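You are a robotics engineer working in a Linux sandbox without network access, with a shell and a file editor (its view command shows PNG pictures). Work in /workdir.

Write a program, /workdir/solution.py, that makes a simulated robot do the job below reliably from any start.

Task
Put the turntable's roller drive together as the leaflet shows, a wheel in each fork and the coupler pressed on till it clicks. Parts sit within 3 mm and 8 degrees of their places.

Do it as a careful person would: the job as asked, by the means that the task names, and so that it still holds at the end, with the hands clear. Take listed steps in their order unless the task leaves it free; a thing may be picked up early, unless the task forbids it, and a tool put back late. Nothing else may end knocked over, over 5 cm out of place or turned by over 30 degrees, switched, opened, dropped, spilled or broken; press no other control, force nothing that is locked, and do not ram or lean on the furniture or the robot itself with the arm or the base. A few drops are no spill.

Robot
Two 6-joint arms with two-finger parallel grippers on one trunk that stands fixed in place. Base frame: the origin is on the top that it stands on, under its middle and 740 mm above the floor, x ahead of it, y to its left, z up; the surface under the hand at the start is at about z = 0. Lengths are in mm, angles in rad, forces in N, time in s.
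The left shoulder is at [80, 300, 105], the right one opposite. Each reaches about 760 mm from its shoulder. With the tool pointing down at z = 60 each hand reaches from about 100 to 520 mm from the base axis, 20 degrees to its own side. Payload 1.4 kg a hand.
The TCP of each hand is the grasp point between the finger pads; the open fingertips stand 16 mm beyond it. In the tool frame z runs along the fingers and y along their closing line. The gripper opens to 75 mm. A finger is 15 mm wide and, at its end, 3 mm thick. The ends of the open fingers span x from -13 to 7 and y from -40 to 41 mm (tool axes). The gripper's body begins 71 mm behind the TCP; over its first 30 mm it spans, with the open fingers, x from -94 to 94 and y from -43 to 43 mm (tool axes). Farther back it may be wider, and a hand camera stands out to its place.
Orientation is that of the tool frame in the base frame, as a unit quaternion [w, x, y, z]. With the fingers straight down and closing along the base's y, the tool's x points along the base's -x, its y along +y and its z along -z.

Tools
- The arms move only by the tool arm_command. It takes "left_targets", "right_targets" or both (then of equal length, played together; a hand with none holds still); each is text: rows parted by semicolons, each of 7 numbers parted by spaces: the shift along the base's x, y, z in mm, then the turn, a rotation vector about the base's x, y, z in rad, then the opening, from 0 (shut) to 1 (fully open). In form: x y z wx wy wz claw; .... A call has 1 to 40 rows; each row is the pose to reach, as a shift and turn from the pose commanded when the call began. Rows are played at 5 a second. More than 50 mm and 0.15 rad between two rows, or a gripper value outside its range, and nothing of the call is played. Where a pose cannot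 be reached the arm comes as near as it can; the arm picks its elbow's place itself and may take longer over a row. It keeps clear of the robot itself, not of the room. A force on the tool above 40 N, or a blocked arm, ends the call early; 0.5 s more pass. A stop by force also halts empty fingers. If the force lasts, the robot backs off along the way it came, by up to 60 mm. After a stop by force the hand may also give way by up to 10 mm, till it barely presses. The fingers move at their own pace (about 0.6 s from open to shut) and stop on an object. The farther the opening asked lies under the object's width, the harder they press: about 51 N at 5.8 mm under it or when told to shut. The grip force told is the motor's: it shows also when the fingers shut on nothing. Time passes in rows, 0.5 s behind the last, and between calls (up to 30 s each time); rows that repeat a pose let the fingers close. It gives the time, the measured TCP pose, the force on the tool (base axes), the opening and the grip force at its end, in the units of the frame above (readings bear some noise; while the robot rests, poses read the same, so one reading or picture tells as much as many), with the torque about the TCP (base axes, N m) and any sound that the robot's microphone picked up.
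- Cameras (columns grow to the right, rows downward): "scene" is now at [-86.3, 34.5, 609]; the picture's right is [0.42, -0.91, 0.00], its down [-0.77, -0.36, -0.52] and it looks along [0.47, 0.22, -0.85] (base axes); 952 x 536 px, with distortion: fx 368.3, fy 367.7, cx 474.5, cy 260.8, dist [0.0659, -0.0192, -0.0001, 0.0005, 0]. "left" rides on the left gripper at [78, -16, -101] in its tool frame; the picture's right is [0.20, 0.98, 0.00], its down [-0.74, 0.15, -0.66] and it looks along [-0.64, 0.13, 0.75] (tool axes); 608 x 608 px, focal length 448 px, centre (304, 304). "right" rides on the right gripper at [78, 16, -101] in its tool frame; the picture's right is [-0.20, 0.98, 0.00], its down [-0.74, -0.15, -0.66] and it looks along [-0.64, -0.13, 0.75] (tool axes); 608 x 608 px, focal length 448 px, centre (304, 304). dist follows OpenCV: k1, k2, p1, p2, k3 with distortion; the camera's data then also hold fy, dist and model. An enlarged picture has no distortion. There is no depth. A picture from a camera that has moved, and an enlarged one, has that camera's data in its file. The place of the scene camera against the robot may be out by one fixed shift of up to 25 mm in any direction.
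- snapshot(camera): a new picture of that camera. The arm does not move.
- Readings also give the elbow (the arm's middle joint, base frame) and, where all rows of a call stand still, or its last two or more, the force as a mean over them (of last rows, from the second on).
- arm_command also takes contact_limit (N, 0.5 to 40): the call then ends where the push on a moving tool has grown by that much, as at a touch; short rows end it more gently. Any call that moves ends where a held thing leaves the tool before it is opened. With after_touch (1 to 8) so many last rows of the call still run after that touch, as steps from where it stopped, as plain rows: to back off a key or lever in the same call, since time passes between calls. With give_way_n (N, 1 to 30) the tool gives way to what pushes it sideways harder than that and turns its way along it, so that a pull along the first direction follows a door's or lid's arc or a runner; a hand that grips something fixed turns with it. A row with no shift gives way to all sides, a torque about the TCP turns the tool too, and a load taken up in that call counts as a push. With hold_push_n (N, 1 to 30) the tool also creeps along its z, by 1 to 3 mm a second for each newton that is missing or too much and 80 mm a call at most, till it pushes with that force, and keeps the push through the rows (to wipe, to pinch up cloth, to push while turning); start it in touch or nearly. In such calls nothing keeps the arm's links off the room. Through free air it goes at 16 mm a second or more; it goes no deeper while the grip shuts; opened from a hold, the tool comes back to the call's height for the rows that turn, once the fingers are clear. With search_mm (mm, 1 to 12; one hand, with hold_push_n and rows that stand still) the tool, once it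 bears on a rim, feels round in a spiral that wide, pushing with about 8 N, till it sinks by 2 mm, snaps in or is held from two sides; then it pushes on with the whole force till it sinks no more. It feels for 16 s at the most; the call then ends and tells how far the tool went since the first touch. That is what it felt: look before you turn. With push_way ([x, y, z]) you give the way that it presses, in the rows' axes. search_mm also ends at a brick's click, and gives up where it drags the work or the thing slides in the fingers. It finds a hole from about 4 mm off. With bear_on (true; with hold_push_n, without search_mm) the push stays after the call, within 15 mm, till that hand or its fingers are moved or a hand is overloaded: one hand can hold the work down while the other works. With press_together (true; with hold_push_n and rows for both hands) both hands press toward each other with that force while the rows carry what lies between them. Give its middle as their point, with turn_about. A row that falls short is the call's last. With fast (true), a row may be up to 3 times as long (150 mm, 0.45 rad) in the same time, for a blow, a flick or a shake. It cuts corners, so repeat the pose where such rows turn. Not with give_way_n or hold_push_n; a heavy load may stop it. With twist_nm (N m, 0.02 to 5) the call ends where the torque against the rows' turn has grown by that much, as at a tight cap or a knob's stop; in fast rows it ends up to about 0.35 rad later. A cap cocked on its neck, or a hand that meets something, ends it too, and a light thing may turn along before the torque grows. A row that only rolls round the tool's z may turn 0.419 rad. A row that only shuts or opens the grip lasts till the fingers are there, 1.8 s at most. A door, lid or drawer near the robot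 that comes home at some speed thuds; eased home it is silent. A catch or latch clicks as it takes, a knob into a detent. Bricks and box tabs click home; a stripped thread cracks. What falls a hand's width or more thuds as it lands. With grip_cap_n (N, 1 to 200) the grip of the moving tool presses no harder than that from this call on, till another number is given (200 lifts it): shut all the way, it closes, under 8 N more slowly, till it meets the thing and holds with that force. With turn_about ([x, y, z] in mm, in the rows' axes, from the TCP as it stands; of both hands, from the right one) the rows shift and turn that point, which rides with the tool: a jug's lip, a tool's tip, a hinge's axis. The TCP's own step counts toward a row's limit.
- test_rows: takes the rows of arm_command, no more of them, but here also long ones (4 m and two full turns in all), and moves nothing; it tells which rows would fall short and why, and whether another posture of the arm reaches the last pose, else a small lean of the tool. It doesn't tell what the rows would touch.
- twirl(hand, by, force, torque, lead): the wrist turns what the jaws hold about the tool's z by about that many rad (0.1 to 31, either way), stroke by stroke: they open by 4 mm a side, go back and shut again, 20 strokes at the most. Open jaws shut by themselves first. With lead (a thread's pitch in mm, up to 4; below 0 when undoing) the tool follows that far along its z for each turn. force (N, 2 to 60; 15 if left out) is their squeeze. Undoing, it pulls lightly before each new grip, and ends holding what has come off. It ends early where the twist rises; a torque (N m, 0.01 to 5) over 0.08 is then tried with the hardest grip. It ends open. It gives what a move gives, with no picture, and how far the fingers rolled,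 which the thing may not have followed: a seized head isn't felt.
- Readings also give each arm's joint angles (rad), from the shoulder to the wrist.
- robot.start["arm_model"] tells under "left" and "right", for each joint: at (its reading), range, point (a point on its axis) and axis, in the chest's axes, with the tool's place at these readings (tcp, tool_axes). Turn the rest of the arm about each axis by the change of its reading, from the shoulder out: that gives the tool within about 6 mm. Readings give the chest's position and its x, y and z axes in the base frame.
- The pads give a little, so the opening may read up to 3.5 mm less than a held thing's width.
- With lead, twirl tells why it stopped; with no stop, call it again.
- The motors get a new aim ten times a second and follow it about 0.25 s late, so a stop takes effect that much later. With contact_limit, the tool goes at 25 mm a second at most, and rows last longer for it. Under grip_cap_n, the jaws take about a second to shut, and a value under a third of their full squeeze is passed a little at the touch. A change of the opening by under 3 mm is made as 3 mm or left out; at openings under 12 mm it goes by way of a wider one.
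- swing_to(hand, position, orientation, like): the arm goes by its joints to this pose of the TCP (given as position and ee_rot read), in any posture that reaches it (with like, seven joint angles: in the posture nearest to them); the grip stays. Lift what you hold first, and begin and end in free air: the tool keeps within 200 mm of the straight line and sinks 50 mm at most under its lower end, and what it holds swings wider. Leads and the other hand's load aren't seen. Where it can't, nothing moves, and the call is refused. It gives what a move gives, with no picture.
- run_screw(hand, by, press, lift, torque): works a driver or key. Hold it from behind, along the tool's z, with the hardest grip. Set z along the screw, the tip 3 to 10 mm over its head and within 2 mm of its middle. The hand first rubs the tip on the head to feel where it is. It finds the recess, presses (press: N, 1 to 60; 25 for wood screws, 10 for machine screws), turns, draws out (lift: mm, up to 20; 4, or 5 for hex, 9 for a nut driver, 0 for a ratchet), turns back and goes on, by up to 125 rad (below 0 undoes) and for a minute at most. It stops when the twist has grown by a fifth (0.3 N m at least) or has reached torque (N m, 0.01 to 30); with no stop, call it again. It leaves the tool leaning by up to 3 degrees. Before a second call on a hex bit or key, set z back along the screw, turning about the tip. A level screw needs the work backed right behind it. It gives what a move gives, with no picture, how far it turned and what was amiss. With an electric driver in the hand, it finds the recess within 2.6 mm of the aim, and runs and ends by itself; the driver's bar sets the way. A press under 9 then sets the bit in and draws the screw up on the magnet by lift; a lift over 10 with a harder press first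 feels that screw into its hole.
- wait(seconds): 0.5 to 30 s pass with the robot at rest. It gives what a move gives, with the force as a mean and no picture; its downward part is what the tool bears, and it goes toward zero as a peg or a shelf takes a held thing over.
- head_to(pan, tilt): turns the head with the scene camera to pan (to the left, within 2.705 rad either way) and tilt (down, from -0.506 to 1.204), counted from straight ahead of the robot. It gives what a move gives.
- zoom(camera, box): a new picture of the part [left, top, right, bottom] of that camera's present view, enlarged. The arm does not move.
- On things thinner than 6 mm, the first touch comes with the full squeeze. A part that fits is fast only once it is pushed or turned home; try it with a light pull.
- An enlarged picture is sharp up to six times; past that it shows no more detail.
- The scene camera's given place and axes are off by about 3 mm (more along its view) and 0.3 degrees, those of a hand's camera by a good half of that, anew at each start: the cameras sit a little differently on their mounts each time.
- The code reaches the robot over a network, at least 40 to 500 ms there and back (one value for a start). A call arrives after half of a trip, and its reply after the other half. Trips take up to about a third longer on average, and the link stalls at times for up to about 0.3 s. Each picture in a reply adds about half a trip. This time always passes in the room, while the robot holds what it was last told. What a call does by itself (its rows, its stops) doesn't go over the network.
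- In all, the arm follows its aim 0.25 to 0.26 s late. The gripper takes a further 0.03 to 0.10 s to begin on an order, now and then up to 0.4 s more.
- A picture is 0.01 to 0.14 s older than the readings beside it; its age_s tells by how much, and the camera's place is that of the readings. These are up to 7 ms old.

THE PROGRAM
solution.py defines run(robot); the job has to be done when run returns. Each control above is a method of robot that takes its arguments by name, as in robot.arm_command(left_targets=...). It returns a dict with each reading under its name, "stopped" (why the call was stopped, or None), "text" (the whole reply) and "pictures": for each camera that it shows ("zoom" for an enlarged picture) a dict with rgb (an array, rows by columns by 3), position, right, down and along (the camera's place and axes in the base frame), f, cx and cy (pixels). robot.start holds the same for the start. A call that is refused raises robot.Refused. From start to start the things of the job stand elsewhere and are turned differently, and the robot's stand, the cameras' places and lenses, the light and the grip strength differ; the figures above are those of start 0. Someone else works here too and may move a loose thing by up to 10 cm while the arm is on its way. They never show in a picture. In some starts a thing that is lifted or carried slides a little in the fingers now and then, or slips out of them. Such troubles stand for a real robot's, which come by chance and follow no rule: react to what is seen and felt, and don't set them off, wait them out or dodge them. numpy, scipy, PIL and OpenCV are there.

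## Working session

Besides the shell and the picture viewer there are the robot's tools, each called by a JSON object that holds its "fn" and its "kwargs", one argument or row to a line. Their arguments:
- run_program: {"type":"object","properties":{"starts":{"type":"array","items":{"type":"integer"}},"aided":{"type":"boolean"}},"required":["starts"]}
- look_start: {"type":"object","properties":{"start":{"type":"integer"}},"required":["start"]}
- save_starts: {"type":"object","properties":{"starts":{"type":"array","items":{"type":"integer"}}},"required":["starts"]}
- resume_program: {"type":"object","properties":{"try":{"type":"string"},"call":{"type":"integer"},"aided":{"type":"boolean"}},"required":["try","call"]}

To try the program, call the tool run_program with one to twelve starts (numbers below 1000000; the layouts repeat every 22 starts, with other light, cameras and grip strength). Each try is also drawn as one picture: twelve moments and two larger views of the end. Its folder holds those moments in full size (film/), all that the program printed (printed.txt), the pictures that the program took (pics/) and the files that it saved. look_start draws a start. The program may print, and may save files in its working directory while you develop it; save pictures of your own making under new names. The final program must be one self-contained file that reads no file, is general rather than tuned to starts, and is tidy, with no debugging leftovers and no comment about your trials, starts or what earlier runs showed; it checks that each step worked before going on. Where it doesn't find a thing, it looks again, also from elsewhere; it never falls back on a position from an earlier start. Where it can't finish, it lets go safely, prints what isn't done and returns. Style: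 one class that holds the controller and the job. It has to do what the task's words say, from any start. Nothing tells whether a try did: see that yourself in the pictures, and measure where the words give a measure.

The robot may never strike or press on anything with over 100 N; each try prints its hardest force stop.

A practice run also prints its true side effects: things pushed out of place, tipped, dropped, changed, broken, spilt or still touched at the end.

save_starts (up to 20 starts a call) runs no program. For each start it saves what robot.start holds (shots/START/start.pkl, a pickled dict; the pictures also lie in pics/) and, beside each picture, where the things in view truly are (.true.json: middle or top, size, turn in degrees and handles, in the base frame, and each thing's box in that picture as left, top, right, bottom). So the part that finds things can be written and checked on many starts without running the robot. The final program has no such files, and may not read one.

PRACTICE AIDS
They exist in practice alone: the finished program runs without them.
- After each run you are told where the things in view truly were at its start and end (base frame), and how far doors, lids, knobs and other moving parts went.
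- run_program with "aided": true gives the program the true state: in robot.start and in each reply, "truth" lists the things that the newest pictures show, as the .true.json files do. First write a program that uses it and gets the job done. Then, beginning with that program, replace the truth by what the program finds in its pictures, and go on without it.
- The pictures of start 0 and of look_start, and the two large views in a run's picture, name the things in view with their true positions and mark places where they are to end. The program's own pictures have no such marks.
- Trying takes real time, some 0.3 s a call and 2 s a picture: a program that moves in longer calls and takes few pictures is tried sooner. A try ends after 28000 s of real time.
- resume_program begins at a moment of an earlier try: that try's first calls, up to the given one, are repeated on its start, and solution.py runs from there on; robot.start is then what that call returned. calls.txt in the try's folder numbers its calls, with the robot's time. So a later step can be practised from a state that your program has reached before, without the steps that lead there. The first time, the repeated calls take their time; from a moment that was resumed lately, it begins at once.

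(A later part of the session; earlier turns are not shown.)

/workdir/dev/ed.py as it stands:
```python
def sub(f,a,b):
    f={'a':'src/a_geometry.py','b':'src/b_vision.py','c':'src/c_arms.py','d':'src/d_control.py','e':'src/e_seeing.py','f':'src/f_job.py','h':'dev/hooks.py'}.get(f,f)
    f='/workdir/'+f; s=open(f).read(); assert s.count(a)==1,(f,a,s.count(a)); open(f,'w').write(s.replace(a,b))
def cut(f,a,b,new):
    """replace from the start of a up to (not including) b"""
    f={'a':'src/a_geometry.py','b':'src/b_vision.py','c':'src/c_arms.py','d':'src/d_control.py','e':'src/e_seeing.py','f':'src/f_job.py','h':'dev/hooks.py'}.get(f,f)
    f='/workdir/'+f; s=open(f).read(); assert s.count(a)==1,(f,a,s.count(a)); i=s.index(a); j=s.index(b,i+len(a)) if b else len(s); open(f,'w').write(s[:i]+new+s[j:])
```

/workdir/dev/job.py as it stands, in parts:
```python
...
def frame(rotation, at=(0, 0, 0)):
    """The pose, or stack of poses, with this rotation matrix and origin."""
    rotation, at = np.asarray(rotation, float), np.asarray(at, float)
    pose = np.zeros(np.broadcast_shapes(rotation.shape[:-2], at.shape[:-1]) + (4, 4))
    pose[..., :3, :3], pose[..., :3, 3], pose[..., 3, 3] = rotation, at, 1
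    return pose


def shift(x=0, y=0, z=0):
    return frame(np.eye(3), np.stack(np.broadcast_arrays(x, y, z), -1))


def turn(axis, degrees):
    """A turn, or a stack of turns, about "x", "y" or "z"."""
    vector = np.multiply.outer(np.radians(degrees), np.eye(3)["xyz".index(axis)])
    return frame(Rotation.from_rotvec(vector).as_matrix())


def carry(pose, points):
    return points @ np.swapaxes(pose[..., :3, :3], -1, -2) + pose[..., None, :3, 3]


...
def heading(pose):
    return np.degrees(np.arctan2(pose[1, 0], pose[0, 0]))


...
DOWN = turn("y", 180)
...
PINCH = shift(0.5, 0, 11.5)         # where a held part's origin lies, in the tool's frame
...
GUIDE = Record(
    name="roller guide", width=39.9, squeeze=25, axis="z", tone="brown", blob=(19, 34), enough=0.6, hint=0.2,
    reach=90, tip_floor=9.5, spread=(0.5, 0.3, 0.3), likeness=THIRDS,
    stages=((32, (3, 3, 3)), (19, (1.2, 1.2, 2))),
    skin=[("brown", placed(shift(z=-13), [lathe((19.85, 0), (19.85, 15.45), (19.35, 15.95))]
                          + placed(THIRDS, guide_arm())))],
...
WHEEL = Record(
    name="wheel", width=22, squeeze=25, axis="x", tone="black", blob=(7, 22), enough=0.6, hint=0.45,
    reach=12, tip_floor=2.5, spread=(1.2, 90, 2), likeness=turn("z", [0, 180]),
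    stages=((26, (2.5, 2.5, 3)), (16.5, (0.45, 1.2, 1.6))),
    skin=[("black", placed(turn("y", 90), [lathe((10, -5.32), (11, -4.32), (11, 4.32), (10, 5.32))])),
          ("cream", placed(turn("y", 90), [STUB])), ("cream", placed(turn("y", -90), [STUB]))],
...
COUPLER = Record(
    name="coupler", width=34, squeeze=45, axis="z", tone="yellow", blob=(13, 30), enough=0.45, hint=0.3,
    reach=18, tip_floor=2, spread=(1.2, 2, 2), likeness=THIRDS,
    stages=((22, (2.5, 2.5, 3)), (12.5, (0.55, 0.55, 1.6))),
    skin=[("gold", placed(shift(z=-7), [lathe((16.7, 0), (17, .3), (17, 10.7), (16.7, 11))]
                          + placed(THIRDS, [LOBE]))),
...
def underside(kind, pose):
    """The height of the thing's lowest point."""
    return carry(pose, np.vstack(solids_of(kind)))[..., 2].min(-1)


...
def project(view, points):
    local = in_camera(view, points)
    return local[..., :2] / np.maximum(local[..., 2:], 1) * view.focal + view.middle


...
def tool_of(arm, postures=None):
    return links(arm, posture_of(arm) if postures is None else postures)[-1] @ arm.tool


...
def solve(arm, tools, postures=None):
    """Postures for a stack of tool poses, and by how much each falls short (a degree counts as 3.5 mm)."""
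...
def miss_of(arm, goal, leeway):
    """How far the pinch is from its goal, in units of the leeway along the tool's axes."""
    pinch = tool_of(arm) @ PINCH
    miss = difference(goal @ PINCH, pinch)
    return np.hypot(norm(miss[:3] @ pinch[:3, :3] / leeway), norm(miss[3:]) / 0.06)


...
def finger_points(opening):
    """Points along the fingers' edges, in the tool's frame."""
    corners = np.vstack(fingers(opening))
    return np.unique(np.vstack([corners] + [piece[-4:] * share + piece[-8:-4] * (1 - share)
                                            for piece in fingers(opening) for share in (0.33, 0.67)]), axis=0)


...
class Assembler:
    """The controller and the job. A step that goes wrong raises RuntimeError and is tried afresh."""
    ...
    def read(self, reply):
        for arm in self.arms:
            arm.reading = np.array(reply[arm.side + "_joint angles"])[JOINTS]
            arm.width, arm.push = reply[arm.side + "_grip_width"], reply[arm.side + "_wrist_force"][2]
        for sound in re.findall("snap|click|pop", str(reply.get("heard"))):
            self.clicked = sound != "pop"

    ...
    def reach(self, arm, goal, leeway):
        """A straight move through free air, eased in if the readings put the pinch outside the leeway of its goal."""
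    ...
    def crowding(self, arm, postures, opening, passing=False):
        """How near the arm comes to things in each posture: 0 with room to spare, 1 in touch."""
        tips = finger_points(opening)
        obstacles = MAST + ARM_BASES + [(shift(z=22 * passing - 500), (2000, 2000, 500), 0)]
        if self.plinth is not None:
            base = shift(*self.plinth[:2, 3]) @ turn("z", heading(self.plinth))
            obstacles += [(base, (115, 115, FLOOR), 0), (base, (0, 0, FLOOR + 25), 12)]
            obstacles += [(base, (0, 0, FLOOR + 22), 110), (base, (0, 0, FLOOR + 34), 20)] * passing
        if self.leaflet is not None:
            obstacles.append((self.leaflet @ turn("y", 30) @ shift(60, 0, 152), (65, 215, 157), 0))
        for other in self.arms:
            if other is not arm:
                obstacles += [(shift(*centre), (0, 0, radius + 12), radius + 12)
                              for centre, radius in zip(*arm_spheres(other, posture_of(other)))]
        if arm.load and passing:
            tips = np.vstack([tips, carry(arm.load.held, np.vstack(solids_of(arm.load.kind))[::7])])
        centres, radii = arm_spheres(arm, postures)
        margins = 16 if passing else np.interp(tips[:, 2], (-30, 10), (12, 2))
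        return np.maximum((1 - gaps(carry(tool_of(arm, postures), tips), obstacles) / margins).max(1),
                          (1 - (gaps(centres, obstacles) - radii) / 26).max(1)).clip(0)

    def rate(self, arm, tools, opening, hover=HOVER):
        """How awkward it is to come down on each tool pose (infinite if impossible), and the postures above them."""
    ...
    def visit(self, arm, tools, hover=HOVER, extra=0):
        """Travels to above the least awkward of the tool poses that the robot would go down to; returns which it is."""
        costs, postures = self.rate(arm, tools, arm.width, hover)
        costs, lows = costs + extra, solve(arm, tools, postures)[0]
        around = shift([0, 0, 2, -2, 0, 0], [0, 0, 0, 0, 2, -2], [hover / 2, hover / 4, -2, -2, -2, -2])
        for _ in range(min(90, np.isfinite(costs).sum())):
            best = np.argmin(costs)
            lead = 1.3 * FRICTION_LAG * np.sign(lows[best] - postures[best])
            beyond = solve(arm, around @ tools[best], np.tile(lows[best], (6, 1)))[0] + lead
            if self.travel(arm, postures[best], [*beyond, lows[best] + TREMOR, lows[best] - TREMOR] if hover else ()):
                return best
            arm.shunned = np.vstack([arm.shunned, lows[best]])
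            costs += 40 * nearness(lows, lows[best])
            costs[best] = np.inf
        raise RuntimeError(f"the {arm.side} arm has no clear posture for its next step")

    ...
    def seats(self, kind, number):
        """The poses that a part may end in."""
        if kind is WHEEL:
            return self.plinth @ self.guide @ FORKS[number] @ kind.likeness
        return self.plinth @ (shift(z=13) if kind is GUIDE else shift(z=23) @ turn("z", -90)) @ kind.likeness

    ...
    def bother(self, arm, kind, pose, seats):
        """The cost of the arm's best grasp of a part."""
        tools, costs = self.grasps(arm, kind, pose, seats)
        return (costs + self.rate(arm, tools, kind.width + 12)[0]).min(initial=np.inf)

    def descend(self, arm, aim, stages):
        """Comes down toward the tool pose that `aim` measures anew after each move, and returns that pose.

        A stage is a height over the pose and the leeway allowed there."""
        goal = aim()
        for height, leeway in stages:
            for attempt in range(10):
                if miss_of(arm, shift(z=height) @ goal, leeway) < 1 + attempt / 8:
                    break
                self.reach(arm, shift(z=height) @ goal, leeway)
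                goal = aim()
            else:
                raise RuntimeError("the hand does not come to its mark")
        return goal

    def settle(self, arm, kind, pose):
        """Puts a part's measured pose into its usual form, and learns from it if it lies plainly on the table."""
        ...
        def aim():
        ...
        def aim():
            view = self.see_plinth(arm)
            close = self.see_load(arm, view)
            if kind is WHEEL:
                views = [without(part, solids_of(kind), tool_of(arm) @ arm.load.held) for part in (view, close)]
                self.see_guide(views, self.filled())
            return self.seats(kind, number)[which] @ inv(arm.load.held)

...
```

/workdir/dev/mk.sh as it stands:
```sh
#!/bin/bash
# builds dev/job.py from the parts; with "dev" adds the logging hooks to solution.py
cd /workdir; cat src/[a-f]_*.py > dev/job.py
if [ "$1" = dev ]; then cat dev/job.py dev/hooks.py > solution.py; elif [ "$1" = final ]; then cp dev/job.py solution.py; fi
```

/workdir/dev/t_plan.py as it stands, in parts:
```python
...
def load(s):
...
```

View /workdir/dev/a.png

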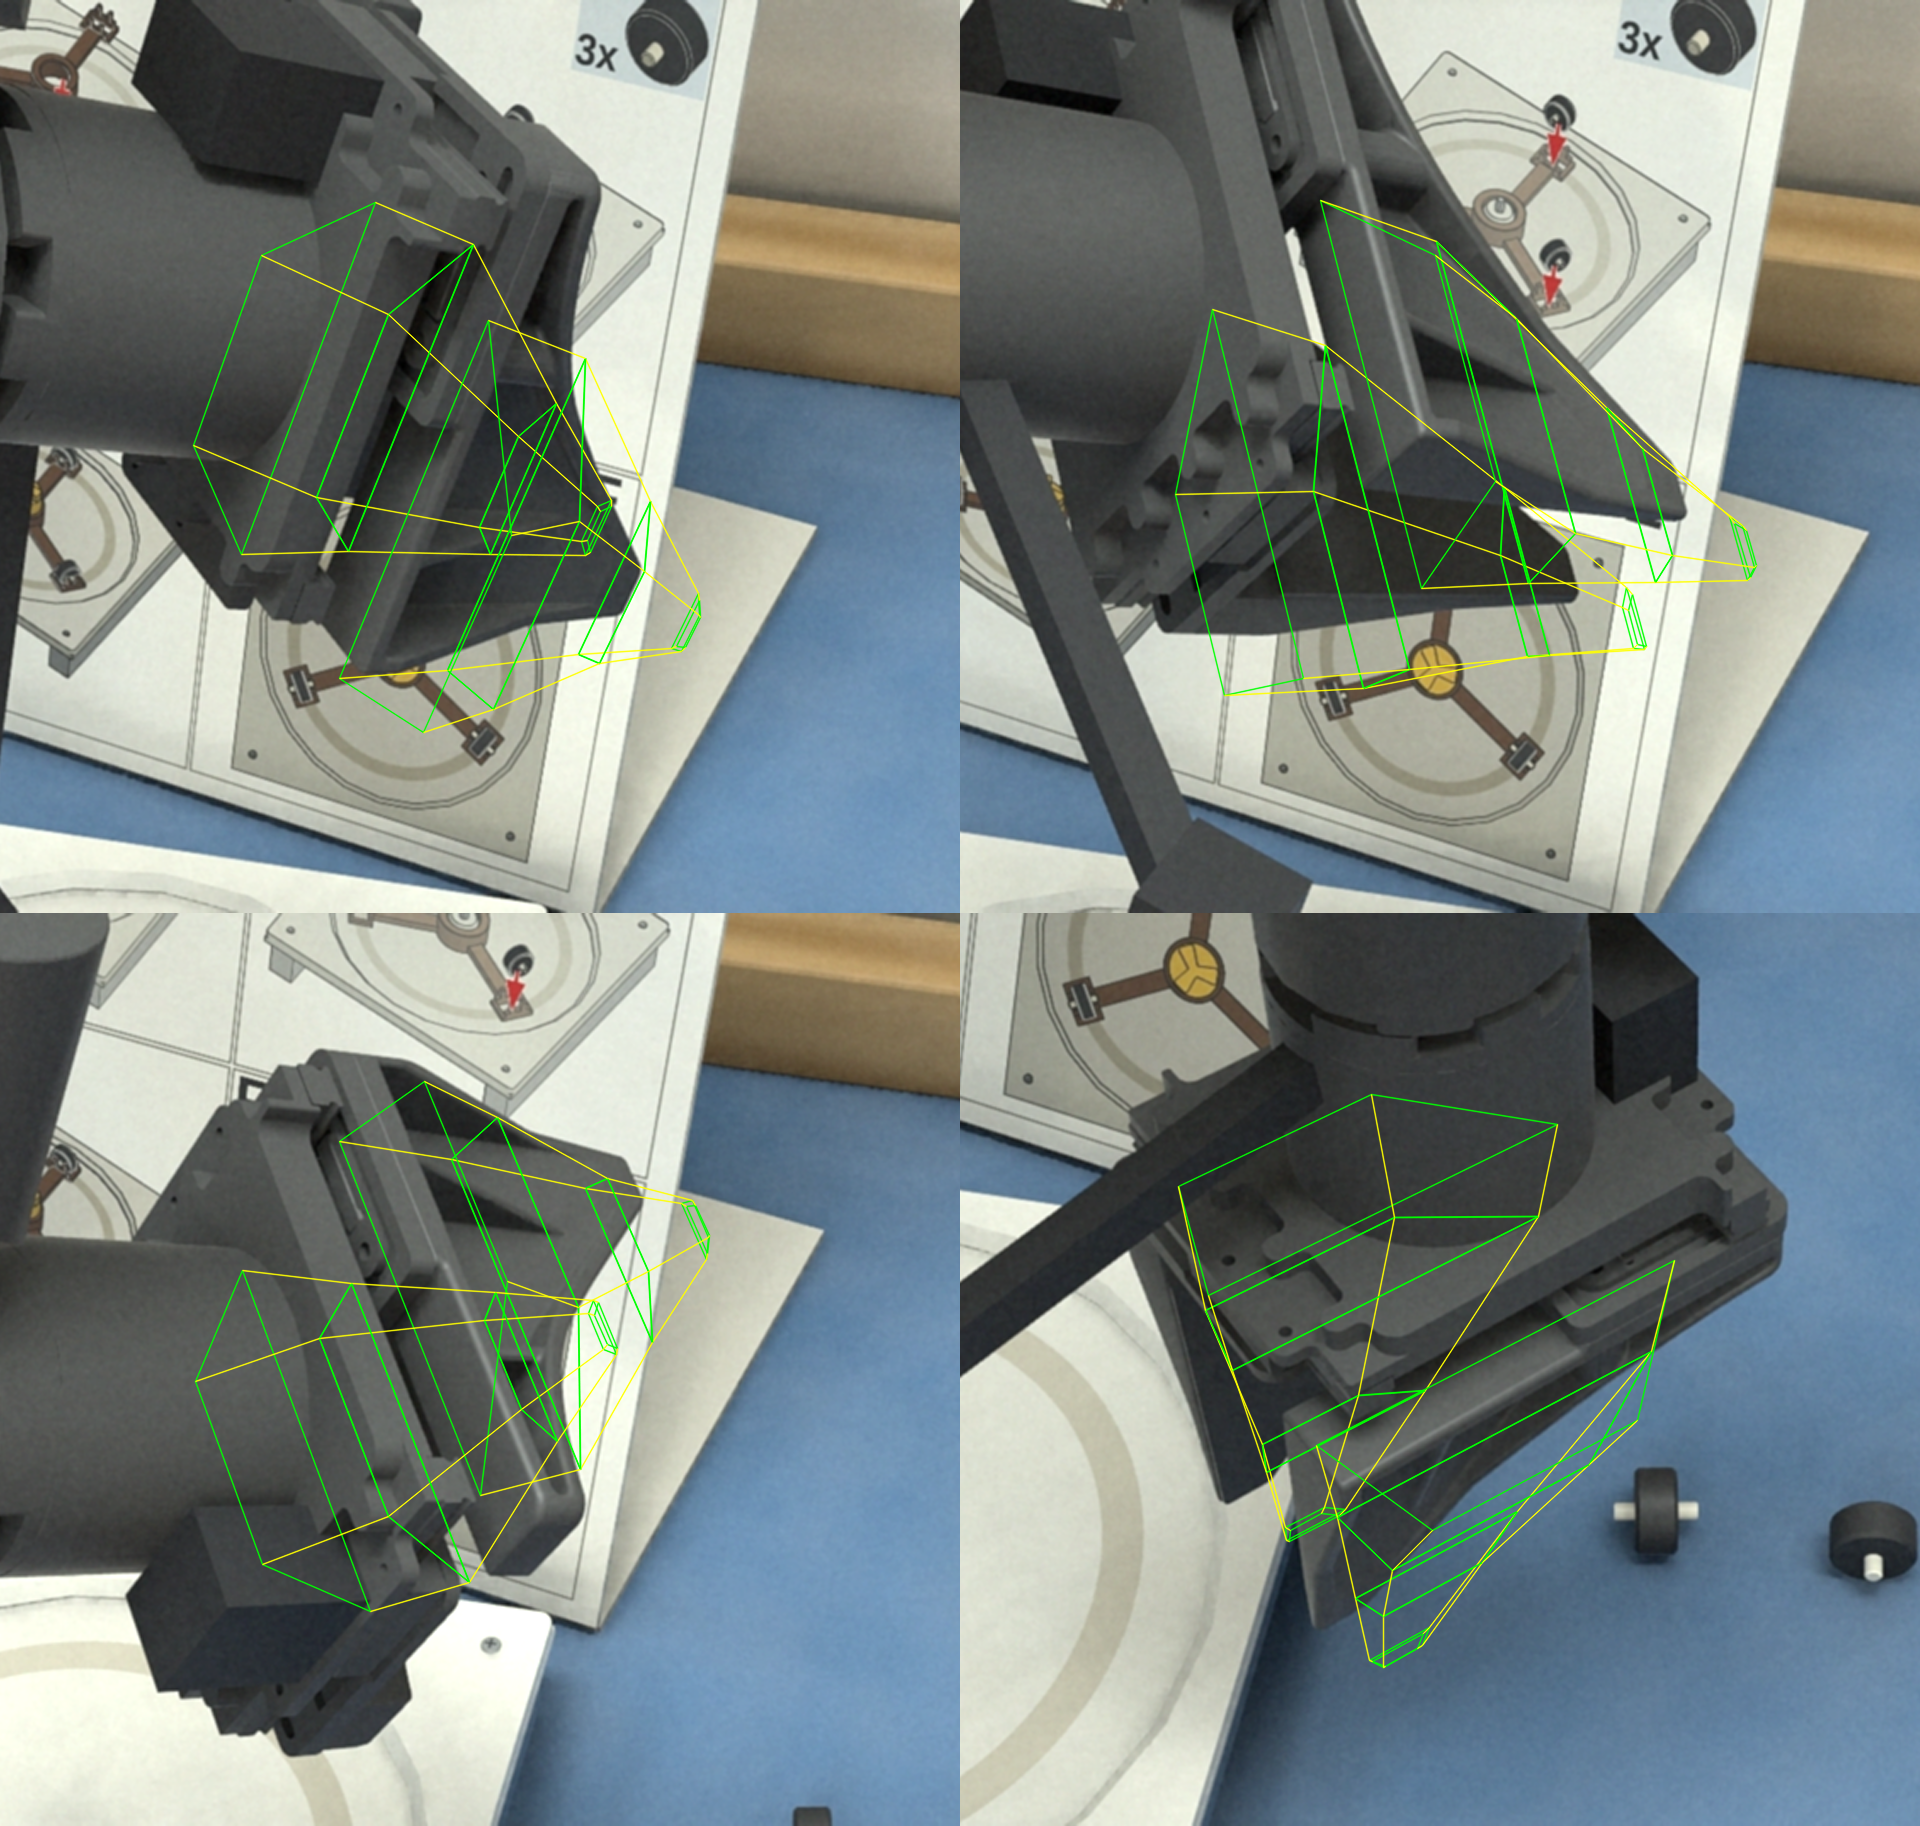

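```bash
cd /workdir && . dev/env && cat > dev/t_fv3.py <<'E'
import pickle, numpy as np, cv2, sys
from job import *
from scipy.optimize import least_squares
V = pickle.load(open('runs/048_start0/views.pkl', 'rb'))
S = 1.7
def proj(n, p, sh):
    rgb, cam, f, mid, tool, w = V[n]
    view = Record(camera=shift(*sh) @ cam, focal=f, middle=mid)
    return project(view, carry(tool, np.array([p], float)))[0] * S - (809 - 480, 0)
w = V[5][5] / 2
# marks read off the montage: view, side, name, pixel
marks = [(5, -1, 'tipf', (620, 614)), (5, -1, 'tipb', (643, 570)), (6, -1, 'tipf', (1685 - 960, 517)), (6, -1, 'tipb', (1678 - 960, 465)),
         (9, 1, 'tipf', (627, 1162 - 913)), (9, 1, 'tipb', (642, 1200 - 913)), (0, -1, 'tipf', (1318 - 960, 1626 - 913)),
         (5, -1, 'rear', (600, 188)), (9, 1, 'rear', (584, 1515 - 913)), (0, -1, 'rear', (1781 - 960, 1268 - 913)),
         (5, -1, 'root', (365, 670)), (6, -1, 'root', (1425 - 960, 440)), (9, 1, 'root', (352, 1053 - 913)), (0, -1, 'root', (1342 - 960, 1495 - 913)),
         (5, -1, 'rear_in', (545, 126)), (9, 1, 'rear_in', (532, 1574 - 913))]
def res(x):
    P = dict(tipf=(6.3, 2.5, 16), tipb=(-5.8, 2.5, 16), rear=x[0:3], root=x[3:6], rear_in=x[6:9])
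    sh = {5: x[9:12], 6: x[9:12], 9: x[9:12], 0: x[12:15]}
    return np.r_[np.concatenate([proj(n, (P[k][0], s * (P[k][1] + w), P[k][2]), sh[n]) - u for n, s, k, u in marks]), (x[9:12] - x[12:15]) * .5, x[9:12] * .1]
r = least_squares(res, [-95, 25, -60, 12, 30, -70, -95, 3, -60, 0, 0, 0, 0, 0, 0])
print(r.x.round(1), np.abs(r.fun).max())
E
python dev/t_fv3.py; sed -n 219,226p runs/046_start6601/calls.txt
cat > solution.py <<'E'
import numpy as np, re
def run(robot):
    print(robot.start.get('left_position'), robot.start.get('left_joint angles'))
    for dx in (-6, -4, -2, 0, 2, 4, 6):
        line = []
        for dy in (-6, -4, -2, 0, 2, 4, 6):
            rows = '; '.join(f'{dx} {dy} {-z} 0 0 0 0.467' for z in range(1, 41))
            t = robot.test_rows(left_targets=rows)['text']
            m = re.search(r'short: row (\d+)', t)
            line.append(int(m[1]) if m else 99)
        print(dx, line)
    for rows in ('0 0 -22 0 0 0 0.467', '0 0 -11 0 0 0 0.467; 0 0 -22 0 0 0 0.467', '0 0 -30 0 0 0 0.467', '0 0 -40 0 0 0 0.467'):
        print(robot.test_rows(left_targets=rows)['text'])
E
```

```text
[-92.5  22.7 -54.    5.4  25.4 -63.2 -98.1  14.2 -62.2   0.4 -13.9 -10.4
  -1.2 -13.4  -9. ] 9.564148039407087
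219 258.3 s zoom
220 259.4 s test_rows
221 260.3 s arm_command
222 260.4 s zoom
223 261.8 s arm_command
224 261.9 s zoom
225 263.2 s arm_command
226 264.8 s wait
```

{"fn": "resume_program", "kwargs": {
  "try": "046_start6601",
  "call": 223
}}

```text
start 6601: the program ran to its end; ended at 270 s after 53 calls; force stops 0; side effects: none; picture: runs/049_start6601/film.png
truly, at the start (base frame, mm): turntable plinth middle [323.0, 360.0, 30.0], turned -80.0 degrees; roller guide middle [353.0, 619.0, 8.0], turned 25.0 degrees; turntable wheel middle [308.0, 21.0, 11.0], turned 44.0 degrees; turntable wheel middle [206.0, 163.0, 11.0], turned -41.0 degrees; drive coupler middle [394.0, 78.0, 9.0], turned 179.0 degrees; wheel rest middle [232.0, 15.0, 4.0], turned -90.0 degrees
truly, at the end (base frame, mm): turntable plinth middle [323.0, 360.0, 30.0], turned -80.0 degrees; roller guide middle [339.0, 364.0, 42.0], turned -80.0 degrees; turntable wheel middle [402.0, 375.0, 45.0], turned -170.0 degrees; turntable wheel middle [270.0, 422.0, 45.0], turned -50.0 degrees; drive coupler middle [394.0, 78.0, 9.0], turned 179.0 degrees; wheel rest middle [232.0, 15.0, 4.0], turned -90.0 degrees
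[127.6, 393.7, 45.4] [-0.843, -0.077, 0.0, 2.325, 1.197, 1.681, 0.145]
-6 [1, 3, 4, 4, 4, 5, 6]
-4 [4, 5, 5, 7, 9, 11, 12]
-2 [10, 11, 12, 15, 17, 18, 19]
0 [17, 19, 20, 23, 26, 28, 28]
2 [28, 31, 33, 34, 37, 39, 99]
4 [99, 99, 99, 99, 99, 99, 99]
6 [99, 99, 99, 99, 99, 99, 99]
every row is in reach
every row is in reach
left hand would fall short: row 1 (row 1: the arm would meet the robot's body; short by 9.0 mm and 0.0 rad; no clear posture reaches the last pose from here; it does with the tool turned by [-0.244, -0.052, 0.087] rad about the base axes)
left hand would fall short: row 1 (row 1: the arm would meet the robot's body; short by 19.0 mm and 0.0 rad; no clear posture reaches the last pose from here; it does with the tool turned by [-0.244, -0.052, 0.087] rad about the base axes)
```

```bash
cd /workdir && python - <<'E'
import glob, re, numpy as np
free, big = [], []
for f in sorted(glob.glob('runs/0[34]*/log.txt')):
    L = open(f).read().split('\n')
    for i, l in enumerate(L):
        m = re.search(r'ease . err \[\s*(\S+)\s+(\S+)\s+(\S+?)\s*\].*F \[(.*)\]', l)
        if m and not (i + 1 < len(L) and 'SINKS' in L[i + 1]):
            z = float(m[3]); free.append(z)
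            if z > 2.8: big.append((f[5:-8], l[:150], L[i + 1][:60]))
print(len(free), np.percentile(free, [0, 1, 50, 99, 99.9, 100]))
for b in big: print(*b)
E
```

```text
657 [-13.84     -2.568     0.02      5.0564    6.14392   6.59   ]
033_start135 [197 306s]    ease l err [2.63 3.87 4.25] dq [ -1. -10.  -2.  23.   6.  -5.] trim [ 0. -0. -2. -3. -1. -1.] F [-0.2, 0.4, 1.1] [198 306s]    fit wheel 0.97 [321.42 104.67  10.65] h11.5 t[
039_start2217 [204 230s]    ease l err [-1.27 -1.44  3.  ] dq [  2.  -1. -12.   7.   1.  -0.] trim [ 3. -2. -3.  1.  3.  1.] F [-0.3, 1.0, 0.4] [205 230s]    fit wheel 0.97 [ 139.06 -141.86   10.83] h109.
040_start171 [400 603s]    ease l err [ 2.69 -2.06  5.09] dq [ -3.  -8.  -8.  10. -12.  -2.] trim [-0. -3. -4.  3. -2.  1.] F [0.0, 0.3, 1.5] [401 603s]    fit coupler 0.87 [ 66.68 -40.57   4.07] h-104.
040_start171 [404 610s]    ease l err [ 2.5  -2.3   5.73] dq [ -5. -11.  -5.   5. -14.  -0.] trim [ 1.  1. -0. -2.  4.  2.] F [2.7, -1.7, 2.2] [405 610s]    fit coupler 0.86 [ 66.22 -40.53   4.02] h-102.
040_start171 [408 617s]    ease l err [ 2.86 -2.18  5.88] dq [ -5.  -7. -10.  12. -15.  -3.] trim [ 4.  7.  2. -5. 11.  2.] F [1.9, 0.7, 4.1] [409 617s]    fit coupler 0.78 [ 66.29 -40.28   3.73] h-103.
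040_start171 [412 624s]    ease l err [ 2.57 -2.08  5.91] dq [ -6. -11.  -5.   5. -16.  -4.] trim [  6.  10.   8. -11.  19.   3.] F [2.7, -1.1, 5.6] [413 624s]    fit coupler 0.80 [ 66.44 -40.22   3.32] h-103.
040_start171 [416 631s]    ease l err [ 2.24 -2.02  5.  ] dq [ -6.  -6.  -7.   9. -16.  -1.] trim [  9.  16.  10. -13.  20.   5.] F [2.6, 0.8, 4.8] [417 631s]    fit coupler 0.89 [ 66.54 -40.09   3.21] h-102.
040_start171 [420 638s]    ease l err [ 2.71 -2.57  5.29] dq [ -6. -11.  -2.   3. -19.   1.] trim [ 12.  19.  13. -18.  20.   6.] F [4.1, -0.4, 6.0] [421 638s]    fit coupler 0.85 [ 66.67 -40.48   3.32] h-102.
040_start171 [424 645s]    ease l err [ 3.37 -2.03  5.03] dq [ -4. -10.  -4.   7. -16.  -1.] trim [ 15.  20.  14. -19.  20.   5.] F [4.3, -1.0, 7.0] [425 645s]    fit coupler 0.88 [ 66.21 -40.05   3.36] h-103.
040_start171 [428 652s]    ease l err [ 3.05 -2.53  4.85] dq [ -4. -11.  -1.   1. -19.  -1.] trim [ 17.  20.  17. -20.  20.   6.] F [5.8, -0.1, 6.9] [429 652s]    fit coupler 0.81 [ 65.86 -40.11   2.65] h-102.
040_start171 [432 660s]    ease l err [ 3.6  -2.35  6.59] dq [ -6. -15.  -3.   5. -18.  -1.] trim [ 19.  20.  17. -20.  20.   6.] F [3.6, 0.5, 8.1] [433 660s]    fit coupler 0.79 [ 66.32 -40.18   3.57] h-102.
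040_start171 [436 667s]    ease l err [ 3.93 -2.58  5.47] dq [ -5. -13.  -0.   2. -22.  -0.] trim [ 20.  20.  18. -20.  20.   7.] F [4.5, 2.1, 6.9] [437 667s]    fit coupler 0.76 [ 66.03 -40.15   3.48] h-102.
042_start4406 [37 63s]    ease r err [-0.81  1.09  3.83] dq [ 1. -4. -9.  6.  2. -1.] trim [-0. -2. -4.  3. -0. -0.] F [0.4, 1.5, 0.3] [38 63s]    fit roller guide 0.84 [195.28  96.1   13.4 ] h31
042_start4406 [137 224s]    ease r err [-1.35 -3.04  4.79] dq [  2.  -5. -10.   4.  -0.   3.] trim [ 1. -1. -5.  1.  1.  3.] F [-1.1, -0.5, 0.4] [138 224s]    fit wheel 0.96 [ 551.92 -367.53   11.68] h78.9
046_start2223 [50 65s]    ease l err [ 0.82 -0.31  2.94] dq [ 2. -7. -0.  3.  1. -1.] trim [ 0. -4.  0.  0.  0.  0.] F [0.1, -0.7, 0.3] [51 65s]    fit roller guide 0.66 [358.13 607.59  13.34] h11
```

```bash
cd /workdir && . dev/env && python - <<'E'
from ed import *
sub('c', '''    """Points along the fingers' edges, in the tool's frame."""
    corners = np.vstack(fingers(opening))
    return np.unique(np.vstack([corners] + [piece[-4:] * share + piece[-8:-4] * (1 - share)
                                            for piece in fingers(opening) for share in (0.33, 0.67)]), axis=0)
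''', '''    """Points along the fingers' edges and the ribs at their backs, in the tool's frame."""
    edges = [np.linspace(piece[-8:-4], piece[-4:], 4).reshape(-1, 3) for piece in fingers(opening)]
    ribs = [(np.linspace((-29.3, near, -10.8), (-94, far, -54), 9) + (0, opening / 2, 0)) * (1, side, 1)
            for near, far in ((0.6, 3.1), (7.25, 24)) for side in (1, -1)]
    return np.unique(np.vstack(fingers(opening) + edges + ribs).round(2), axis=0)
'''.replace('edges', 'sides').replace("fingers' sides", "fingers' edges"))
sub('d', "np.interp(tips[:, 2], (-30, 10), (12, 2))", "np.interp(tips[:, 2], (-35, -10, 10), (18, 7, 2))")
sub('d', "shift([0, 0, 2, -2, 0, 0], [0, 0, 0, 0, 2, -2], ", "shift([0, 0, 4, -4, 0, 0], [0, 0, 0, 0, 4, -4], ")
sub('f', '''            for attempt in range(10):
                if miss_of(arm, shift(z=height) @ goal, leeway) < 1 + attempt / 8:
                    break
                self.reach(arm, shift(z=height) @ goal, leeway)
                goal = aim()
            else:
                raise RuntimeError("the hand does not come to its mark")
''', '''            for attempt in range(10):
                mark = shift(z=height) @ goal
                if miss_of(arm, mark, leeway) < 1 + attempt / 8:
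                    break
                held_up = attempt > 2 and (tool_of(arm) - mark)[2, 3] > 3.5
                if held_up or attempt == 9:
                    raise RuntimeError("the hand does not come to its mark")
                self.reach(arm, mark, leeway)
                goal = aim()
''')
E
dev/mk.sh dev; diff dev/job.py dev/final_045.py; python dev/t_touch.py | grep gap; python -c "
from job import *
print(len(finger_points(35)))
import final_045 as o
print(len(o.finger_points(35)))"; sed -n 1,60p dev/t_plan.py
```

```text
546,550c546,549
<     """Points along the fingers' edges and the ribs at their backs, in the tool's frame."""
<     sides = [np.linspace(piece[-8:-4], piece[-4:], 4).reshape(-1, 3) for piece in fingers(opening)]
<     ribs = [(np.linspace((-29.3, near, -10.8), (-94, far, -54), 9) + (0, opening / 2, 0)) * (1, side, 1)
<             for near, far in ((0.6, 3.1), (7.25, 24)) for side in (1, -1)]
<     return np.unique(np.vstack(fingers(opening) + sides + ribs).round(2), axis=0)
---
>     """Points along the fingers' edges, in the tool's frame."""
>     corners = np.vstack(fingers(opening))
>     return np.unique(np.vstack([corners] + [piece[-4:] * share + piece[-8:-4] * (1 - share)
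>                                             for piece in fingers(opening) for share in (0.33, 0.67)]), axis=0)
727c726
<         margins = 16 if passing else np.interp(tips[:, 2], (-35, -10, 10), (18, 7, 2))
---
>         margins = 16 if passing else np.interp(tips[:, 2], (-30, 10), (12, 2))
796c795
<         around = shift([0, 0, 4, -4, 0, 0], [0, 0, 0, 0, 4, -4], [hover / 2, hover / 4, -2, -2, -2, -2])
---
>         around = shift([0, 0, 2, -2, 0, 0], [0, 0, 0, 0, 2, -2], [hover / 2, hover / 4, -2, -2, -2, -2])
1049,1050c1048
<                 mark = shift(z=height) @ goal
<                 if miss_of(arm, mark, leeway) < 1 + attempt / 8:
---
>                 if miss_of(arm, shift(z=height) @ goal, leeway) < 1 + attempt / 8:
1052,1055c1050
<                 held_up = attempt > 2 and (tool_of(arm) - mark)[2, 3] > 3.5
<                 if held_up or attempt == 9:
<                     raise RuntimeError("the hand does not come to its mark")
<                 self.reach(arm, mark, leeway)
---
>                 self.reach(arm, shift(z=height) @ goal, leeway)
1056a1052,1053
>             else:
>                 raise RuntimeError("the hand does not come to its mark")
model 0 finger gap 2.5 [-61.6 -33.1 -32.4] ; body gap 24.7 [-72. -24. -86.]
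model -8.5 finger gap 0.0 [-85.9 -39.4 -48.6] ; body gap 16.2 [-72. -24. -86.]
true 0 finger gap 0.0 [-69.7 -35.2 -37.8] ; body gap 19.9 [-72. -24. -86.]
true -8.5 finger gap 0.0 [-94.  -41.5 -54. ] ; body gap 11.4 [-72. -24. -86.]
model 0 finger gap 2.9 [-69.7 -35.2 -37.8] ; body gap 23.7 [-72. -24. -86.]
model -8.5 finger gap 0.0 [-85.9 -39.4 -48.6] ; body gap 15.2 [-72. -24. -86.]
true 0 finger gap 0.0 [-69.7 -35.2 -37.8] ; body gap 18.9 [-72. -24. -86.]
true -8.5 finger gap 0.0 [-94.  -41.5 -54. ] ; body gap 10.4 [-72. -24. -86.]
122
88
import sys,pickle,json,time; sys.path.insert(0,'/workdir/dev')
from job import *
np.set_printoptions(precision=2,suppress=True,linewidth=200)
K={'roller guide':GUIDE,'turntable wheel':WHEEL,'drive coupler':COUPLER}
def load(s):
    d=pickle.load(open(f'shots/{s}/start.pkl','rb')); th=json.load(open(f'shots/{s}/pics/000_scene.true.json'))['things']
    job=Assembler(Record(start=d)); t={x['name']:x for x in th}
    p=t['turntable plinth']; l=t.get('leaflet',dict(centre=[600,380,0],yaw=-90))
    job.leaflet=shift(*l['centre'][:2])@turn('z',l['yaw']+90)@shift(-96)
    P=shift(*p['centre'][:2],35)@turn('z',p['yaw']); job.plinth=P@turn('z',90*round((heading(job.leaflet)-heading(P))/90)); job.guide=shift(z=13)
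    job.main=min(job.arms,key=lambda a:norm(a.points[0,:2]-P[:2,3]))
    def follow(arm,ps,pace=0):
        job.last=np.array(ps); arm.reading=np.array(ps[-1])
    job.follow=follow
    parts=[]
    for x in th:
        if x['name'] in K:
            k=K[x['name']]; T=shift(*x['centre'][:2],-underside(k,np.eye(4)))@turn('z',x['yaw'])
            if k is GUIDE: T=T@turn('z',90)@shift(-15.7)
            parts.append((k,T))
    return job,parts
if __name__=='__main__':
  for s in range(22):
    job,parts=load(s); t0=time.time()
    for a in job.arms:
        try: job.park(a,0)
        except RuntimeError as e: print('park',e)
    m=job.main; home=m.reading.copy()
    print(s,m.side,'forks',[job.rate(m,job.seats(WHEEL,n)@DOWN@inv(PINCH),22)[0].round(0) for n in range(3)])
    for k,T in parts:
        o=[]
        for a in job.arms:
            c,h,q=job.plan_grasp(a,k,T,job.seats(k,0)); r=''
            if np.isfinite(c):
                q0=a.reading.copy()
                try: job.travel(a,q); r='route%.2f'%job.crowding(a,job.last,a.width,True).max()
                except RuntimeError as e: r='NOROUTE'
                a.reading=q0
            o.append('%s %.0f lean %.0f skew %.0f %s'%(a.side[0],c,lean(T@h),skew(k,inv(h)),r) if np.isfinite(c) else a.side[0]+' -')
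        print('    ',k.name,T[:2,3].round(),o)
    print('   t %.1f'%(time.time()-t0))
```

```bash
cd /workdir && . dev/env && cat > dev/t_cmp.py <<'E'
import sys, pickle, json, glob, numpy as np, importlib
from multiprocessing import Pool
def one(s):
    out = []
    for name in ('final_045', 'job'):
        M = importlib.import_module(name); globals().update({k: v for k, v in vars(M).items() if not k.startswith('__')})
        K = {'roller guide': GUIDE, 'turntable wheel': WHEEL, 'drive coupler': COUPLER}
        d = pickle.load(open(f'shots/{s}/start.pkl', 'rb')); th = []
        for f in sorted(glob.glob(f'shots/{s}/pics/*.true.json')):
            for x in json.load(open(f))['things']:
                if all(x['name'] != y['name'] or norm(np.subtract(x['centre'], y['centre'])) > 5 for y in th): th.append(x)
        if s == 1: th.append(dict(name='turntable wheel', centre=[123, 394, 11], yaw=-124))
        job = Assembler(Record(start=d)); t = {x['name']: x for x in th}
        p = t['turntable plinth']; l = t.get('leaflet', dict(centre=[600, 380, 0], yaw=-90))
        job.leaflet = shift(*l['centre'][:2]) @ turn('z', l['yaw'] + 90) @ shift(-96)
        P = shift(*p['centre'][:2], 34) @ turn('z', p['yaw']); job.plinth = P @ turn('z', 90 * round((heading(job.leaflet) - heading(P)) / 90))
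        job.main = min(job.arms, key=lambda a: norm(a.points[0, :2] - P[:2, 3]))
        for a in job.arms:
            a.reading = solve(a, shift(*a.points[0, :2]) @ turn('z', [15 * a.outward]) @ shift(170, 0, 125) @ DOWN)[0][0]
        row = [job.rate(job.main, job.seats(WHEEL, n) @ DOWN @ inv(PINCH), 32)[0].min() for n in range(3)]
        for x in th:
            if x['name'] in K:
                k = K[x['name']]; T = shift(*x['centre'][:2], -underside(k, np.eye(4))) @ turn('z', x['yaw'])
                if k is GUIDE: T = T @ turn('z', 90) @ shift(-15.7)
                row.append(min(job.bother(a, k, T, job.seats(k, 0)) + 20 * (a is not job.main) for a in job.arms))
        out.append(np.array(row))
    return s, out
if __name__ == '__main__':
    with Pool(4) as p:
        for s, (a, b) in p.imap(one, range(22)):
            print(s, a.round(0), 'same' if np.allclose(a, b, atol=0.5) else b.round(0))
E
python dev/t_cmp.py
```

```text
0 [ 0.  1.  1.  3.  1.  0. 16.  1.] [ 0.  1.  1.  3.  1.  0. 17.  2.]
1 [ 0.  1.  1.  3.  2.  0.  0. 86.] [  0.   1.   1.   3.   2.   0.   0. 106.]
2 [ 0.  1.  0.  3.  0.  2.  0. 15.] [ 0.  1.  0.  3.  0.  2.  0. 19.]
3 [ 0.  1.  1.  3. 44. 52.  1.  0.] same
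4 [ 0.  1.  2.  3. 18.  0.  0. 70.] [ 0.  1.  2.  3. 37.  0.  0. 70.]
5 [ 0.  1.  2.  3. 71.  3.  0.  0.] same
6 [ 0.  1.  2.  3. 19.  2.  0.] same
7 [ 0.  1.  2.  3.  1. 19.  0.  0.] same
8 [ 0.  1.  1.  3.  1. 12.  1.  4.] [ 0.  1.  1.  3.  1. 12.  1.  5.]
9 [ 0.  1.  2.  3.  4.  8. 33.  0.] [ 0.  1.  2.  3. 14.  8. 33.  0.]
10 [  0.   0.   1.   3. 101.   0.   5. 197.] same
11 [0. 1. 2. 3. 9. 0. 1. 0.] same
12 [0. 1. 2. 3. 2. 0. 1. 0.] same
13 [0. 1. 1. 3. 2. 0. 0. 0.] same
14 [ 0.  1.  2.  3.  1.  0. 34. 49.] [ 0.  1.  2.  3.  1.  3. 36. 49.]
15 [0. 2. 1. 3. 0. 0. 4. 0.] same
16 [0. 1. 2. 3. 0. 1. 3. 2.] same
17 [ 1.  0.  2.  3. 21. 48. 70. 23.] same
18 [  0.   2.   1.   3.   2. 114.   0.   1.] [  0.   2.   1.   3.   2. 152.   0.   6.]
19 [ 0.  0.  1.  3.  1. 27.  2.  1.] same
20 [0. 1. 2. 3. 2. 0. 2. 0.] same
21 [ 0.  2.  1.  3.  1. 46.  1.  0.] [ 0.  2.  1.  3.  1. 52.  1.  0.]
```

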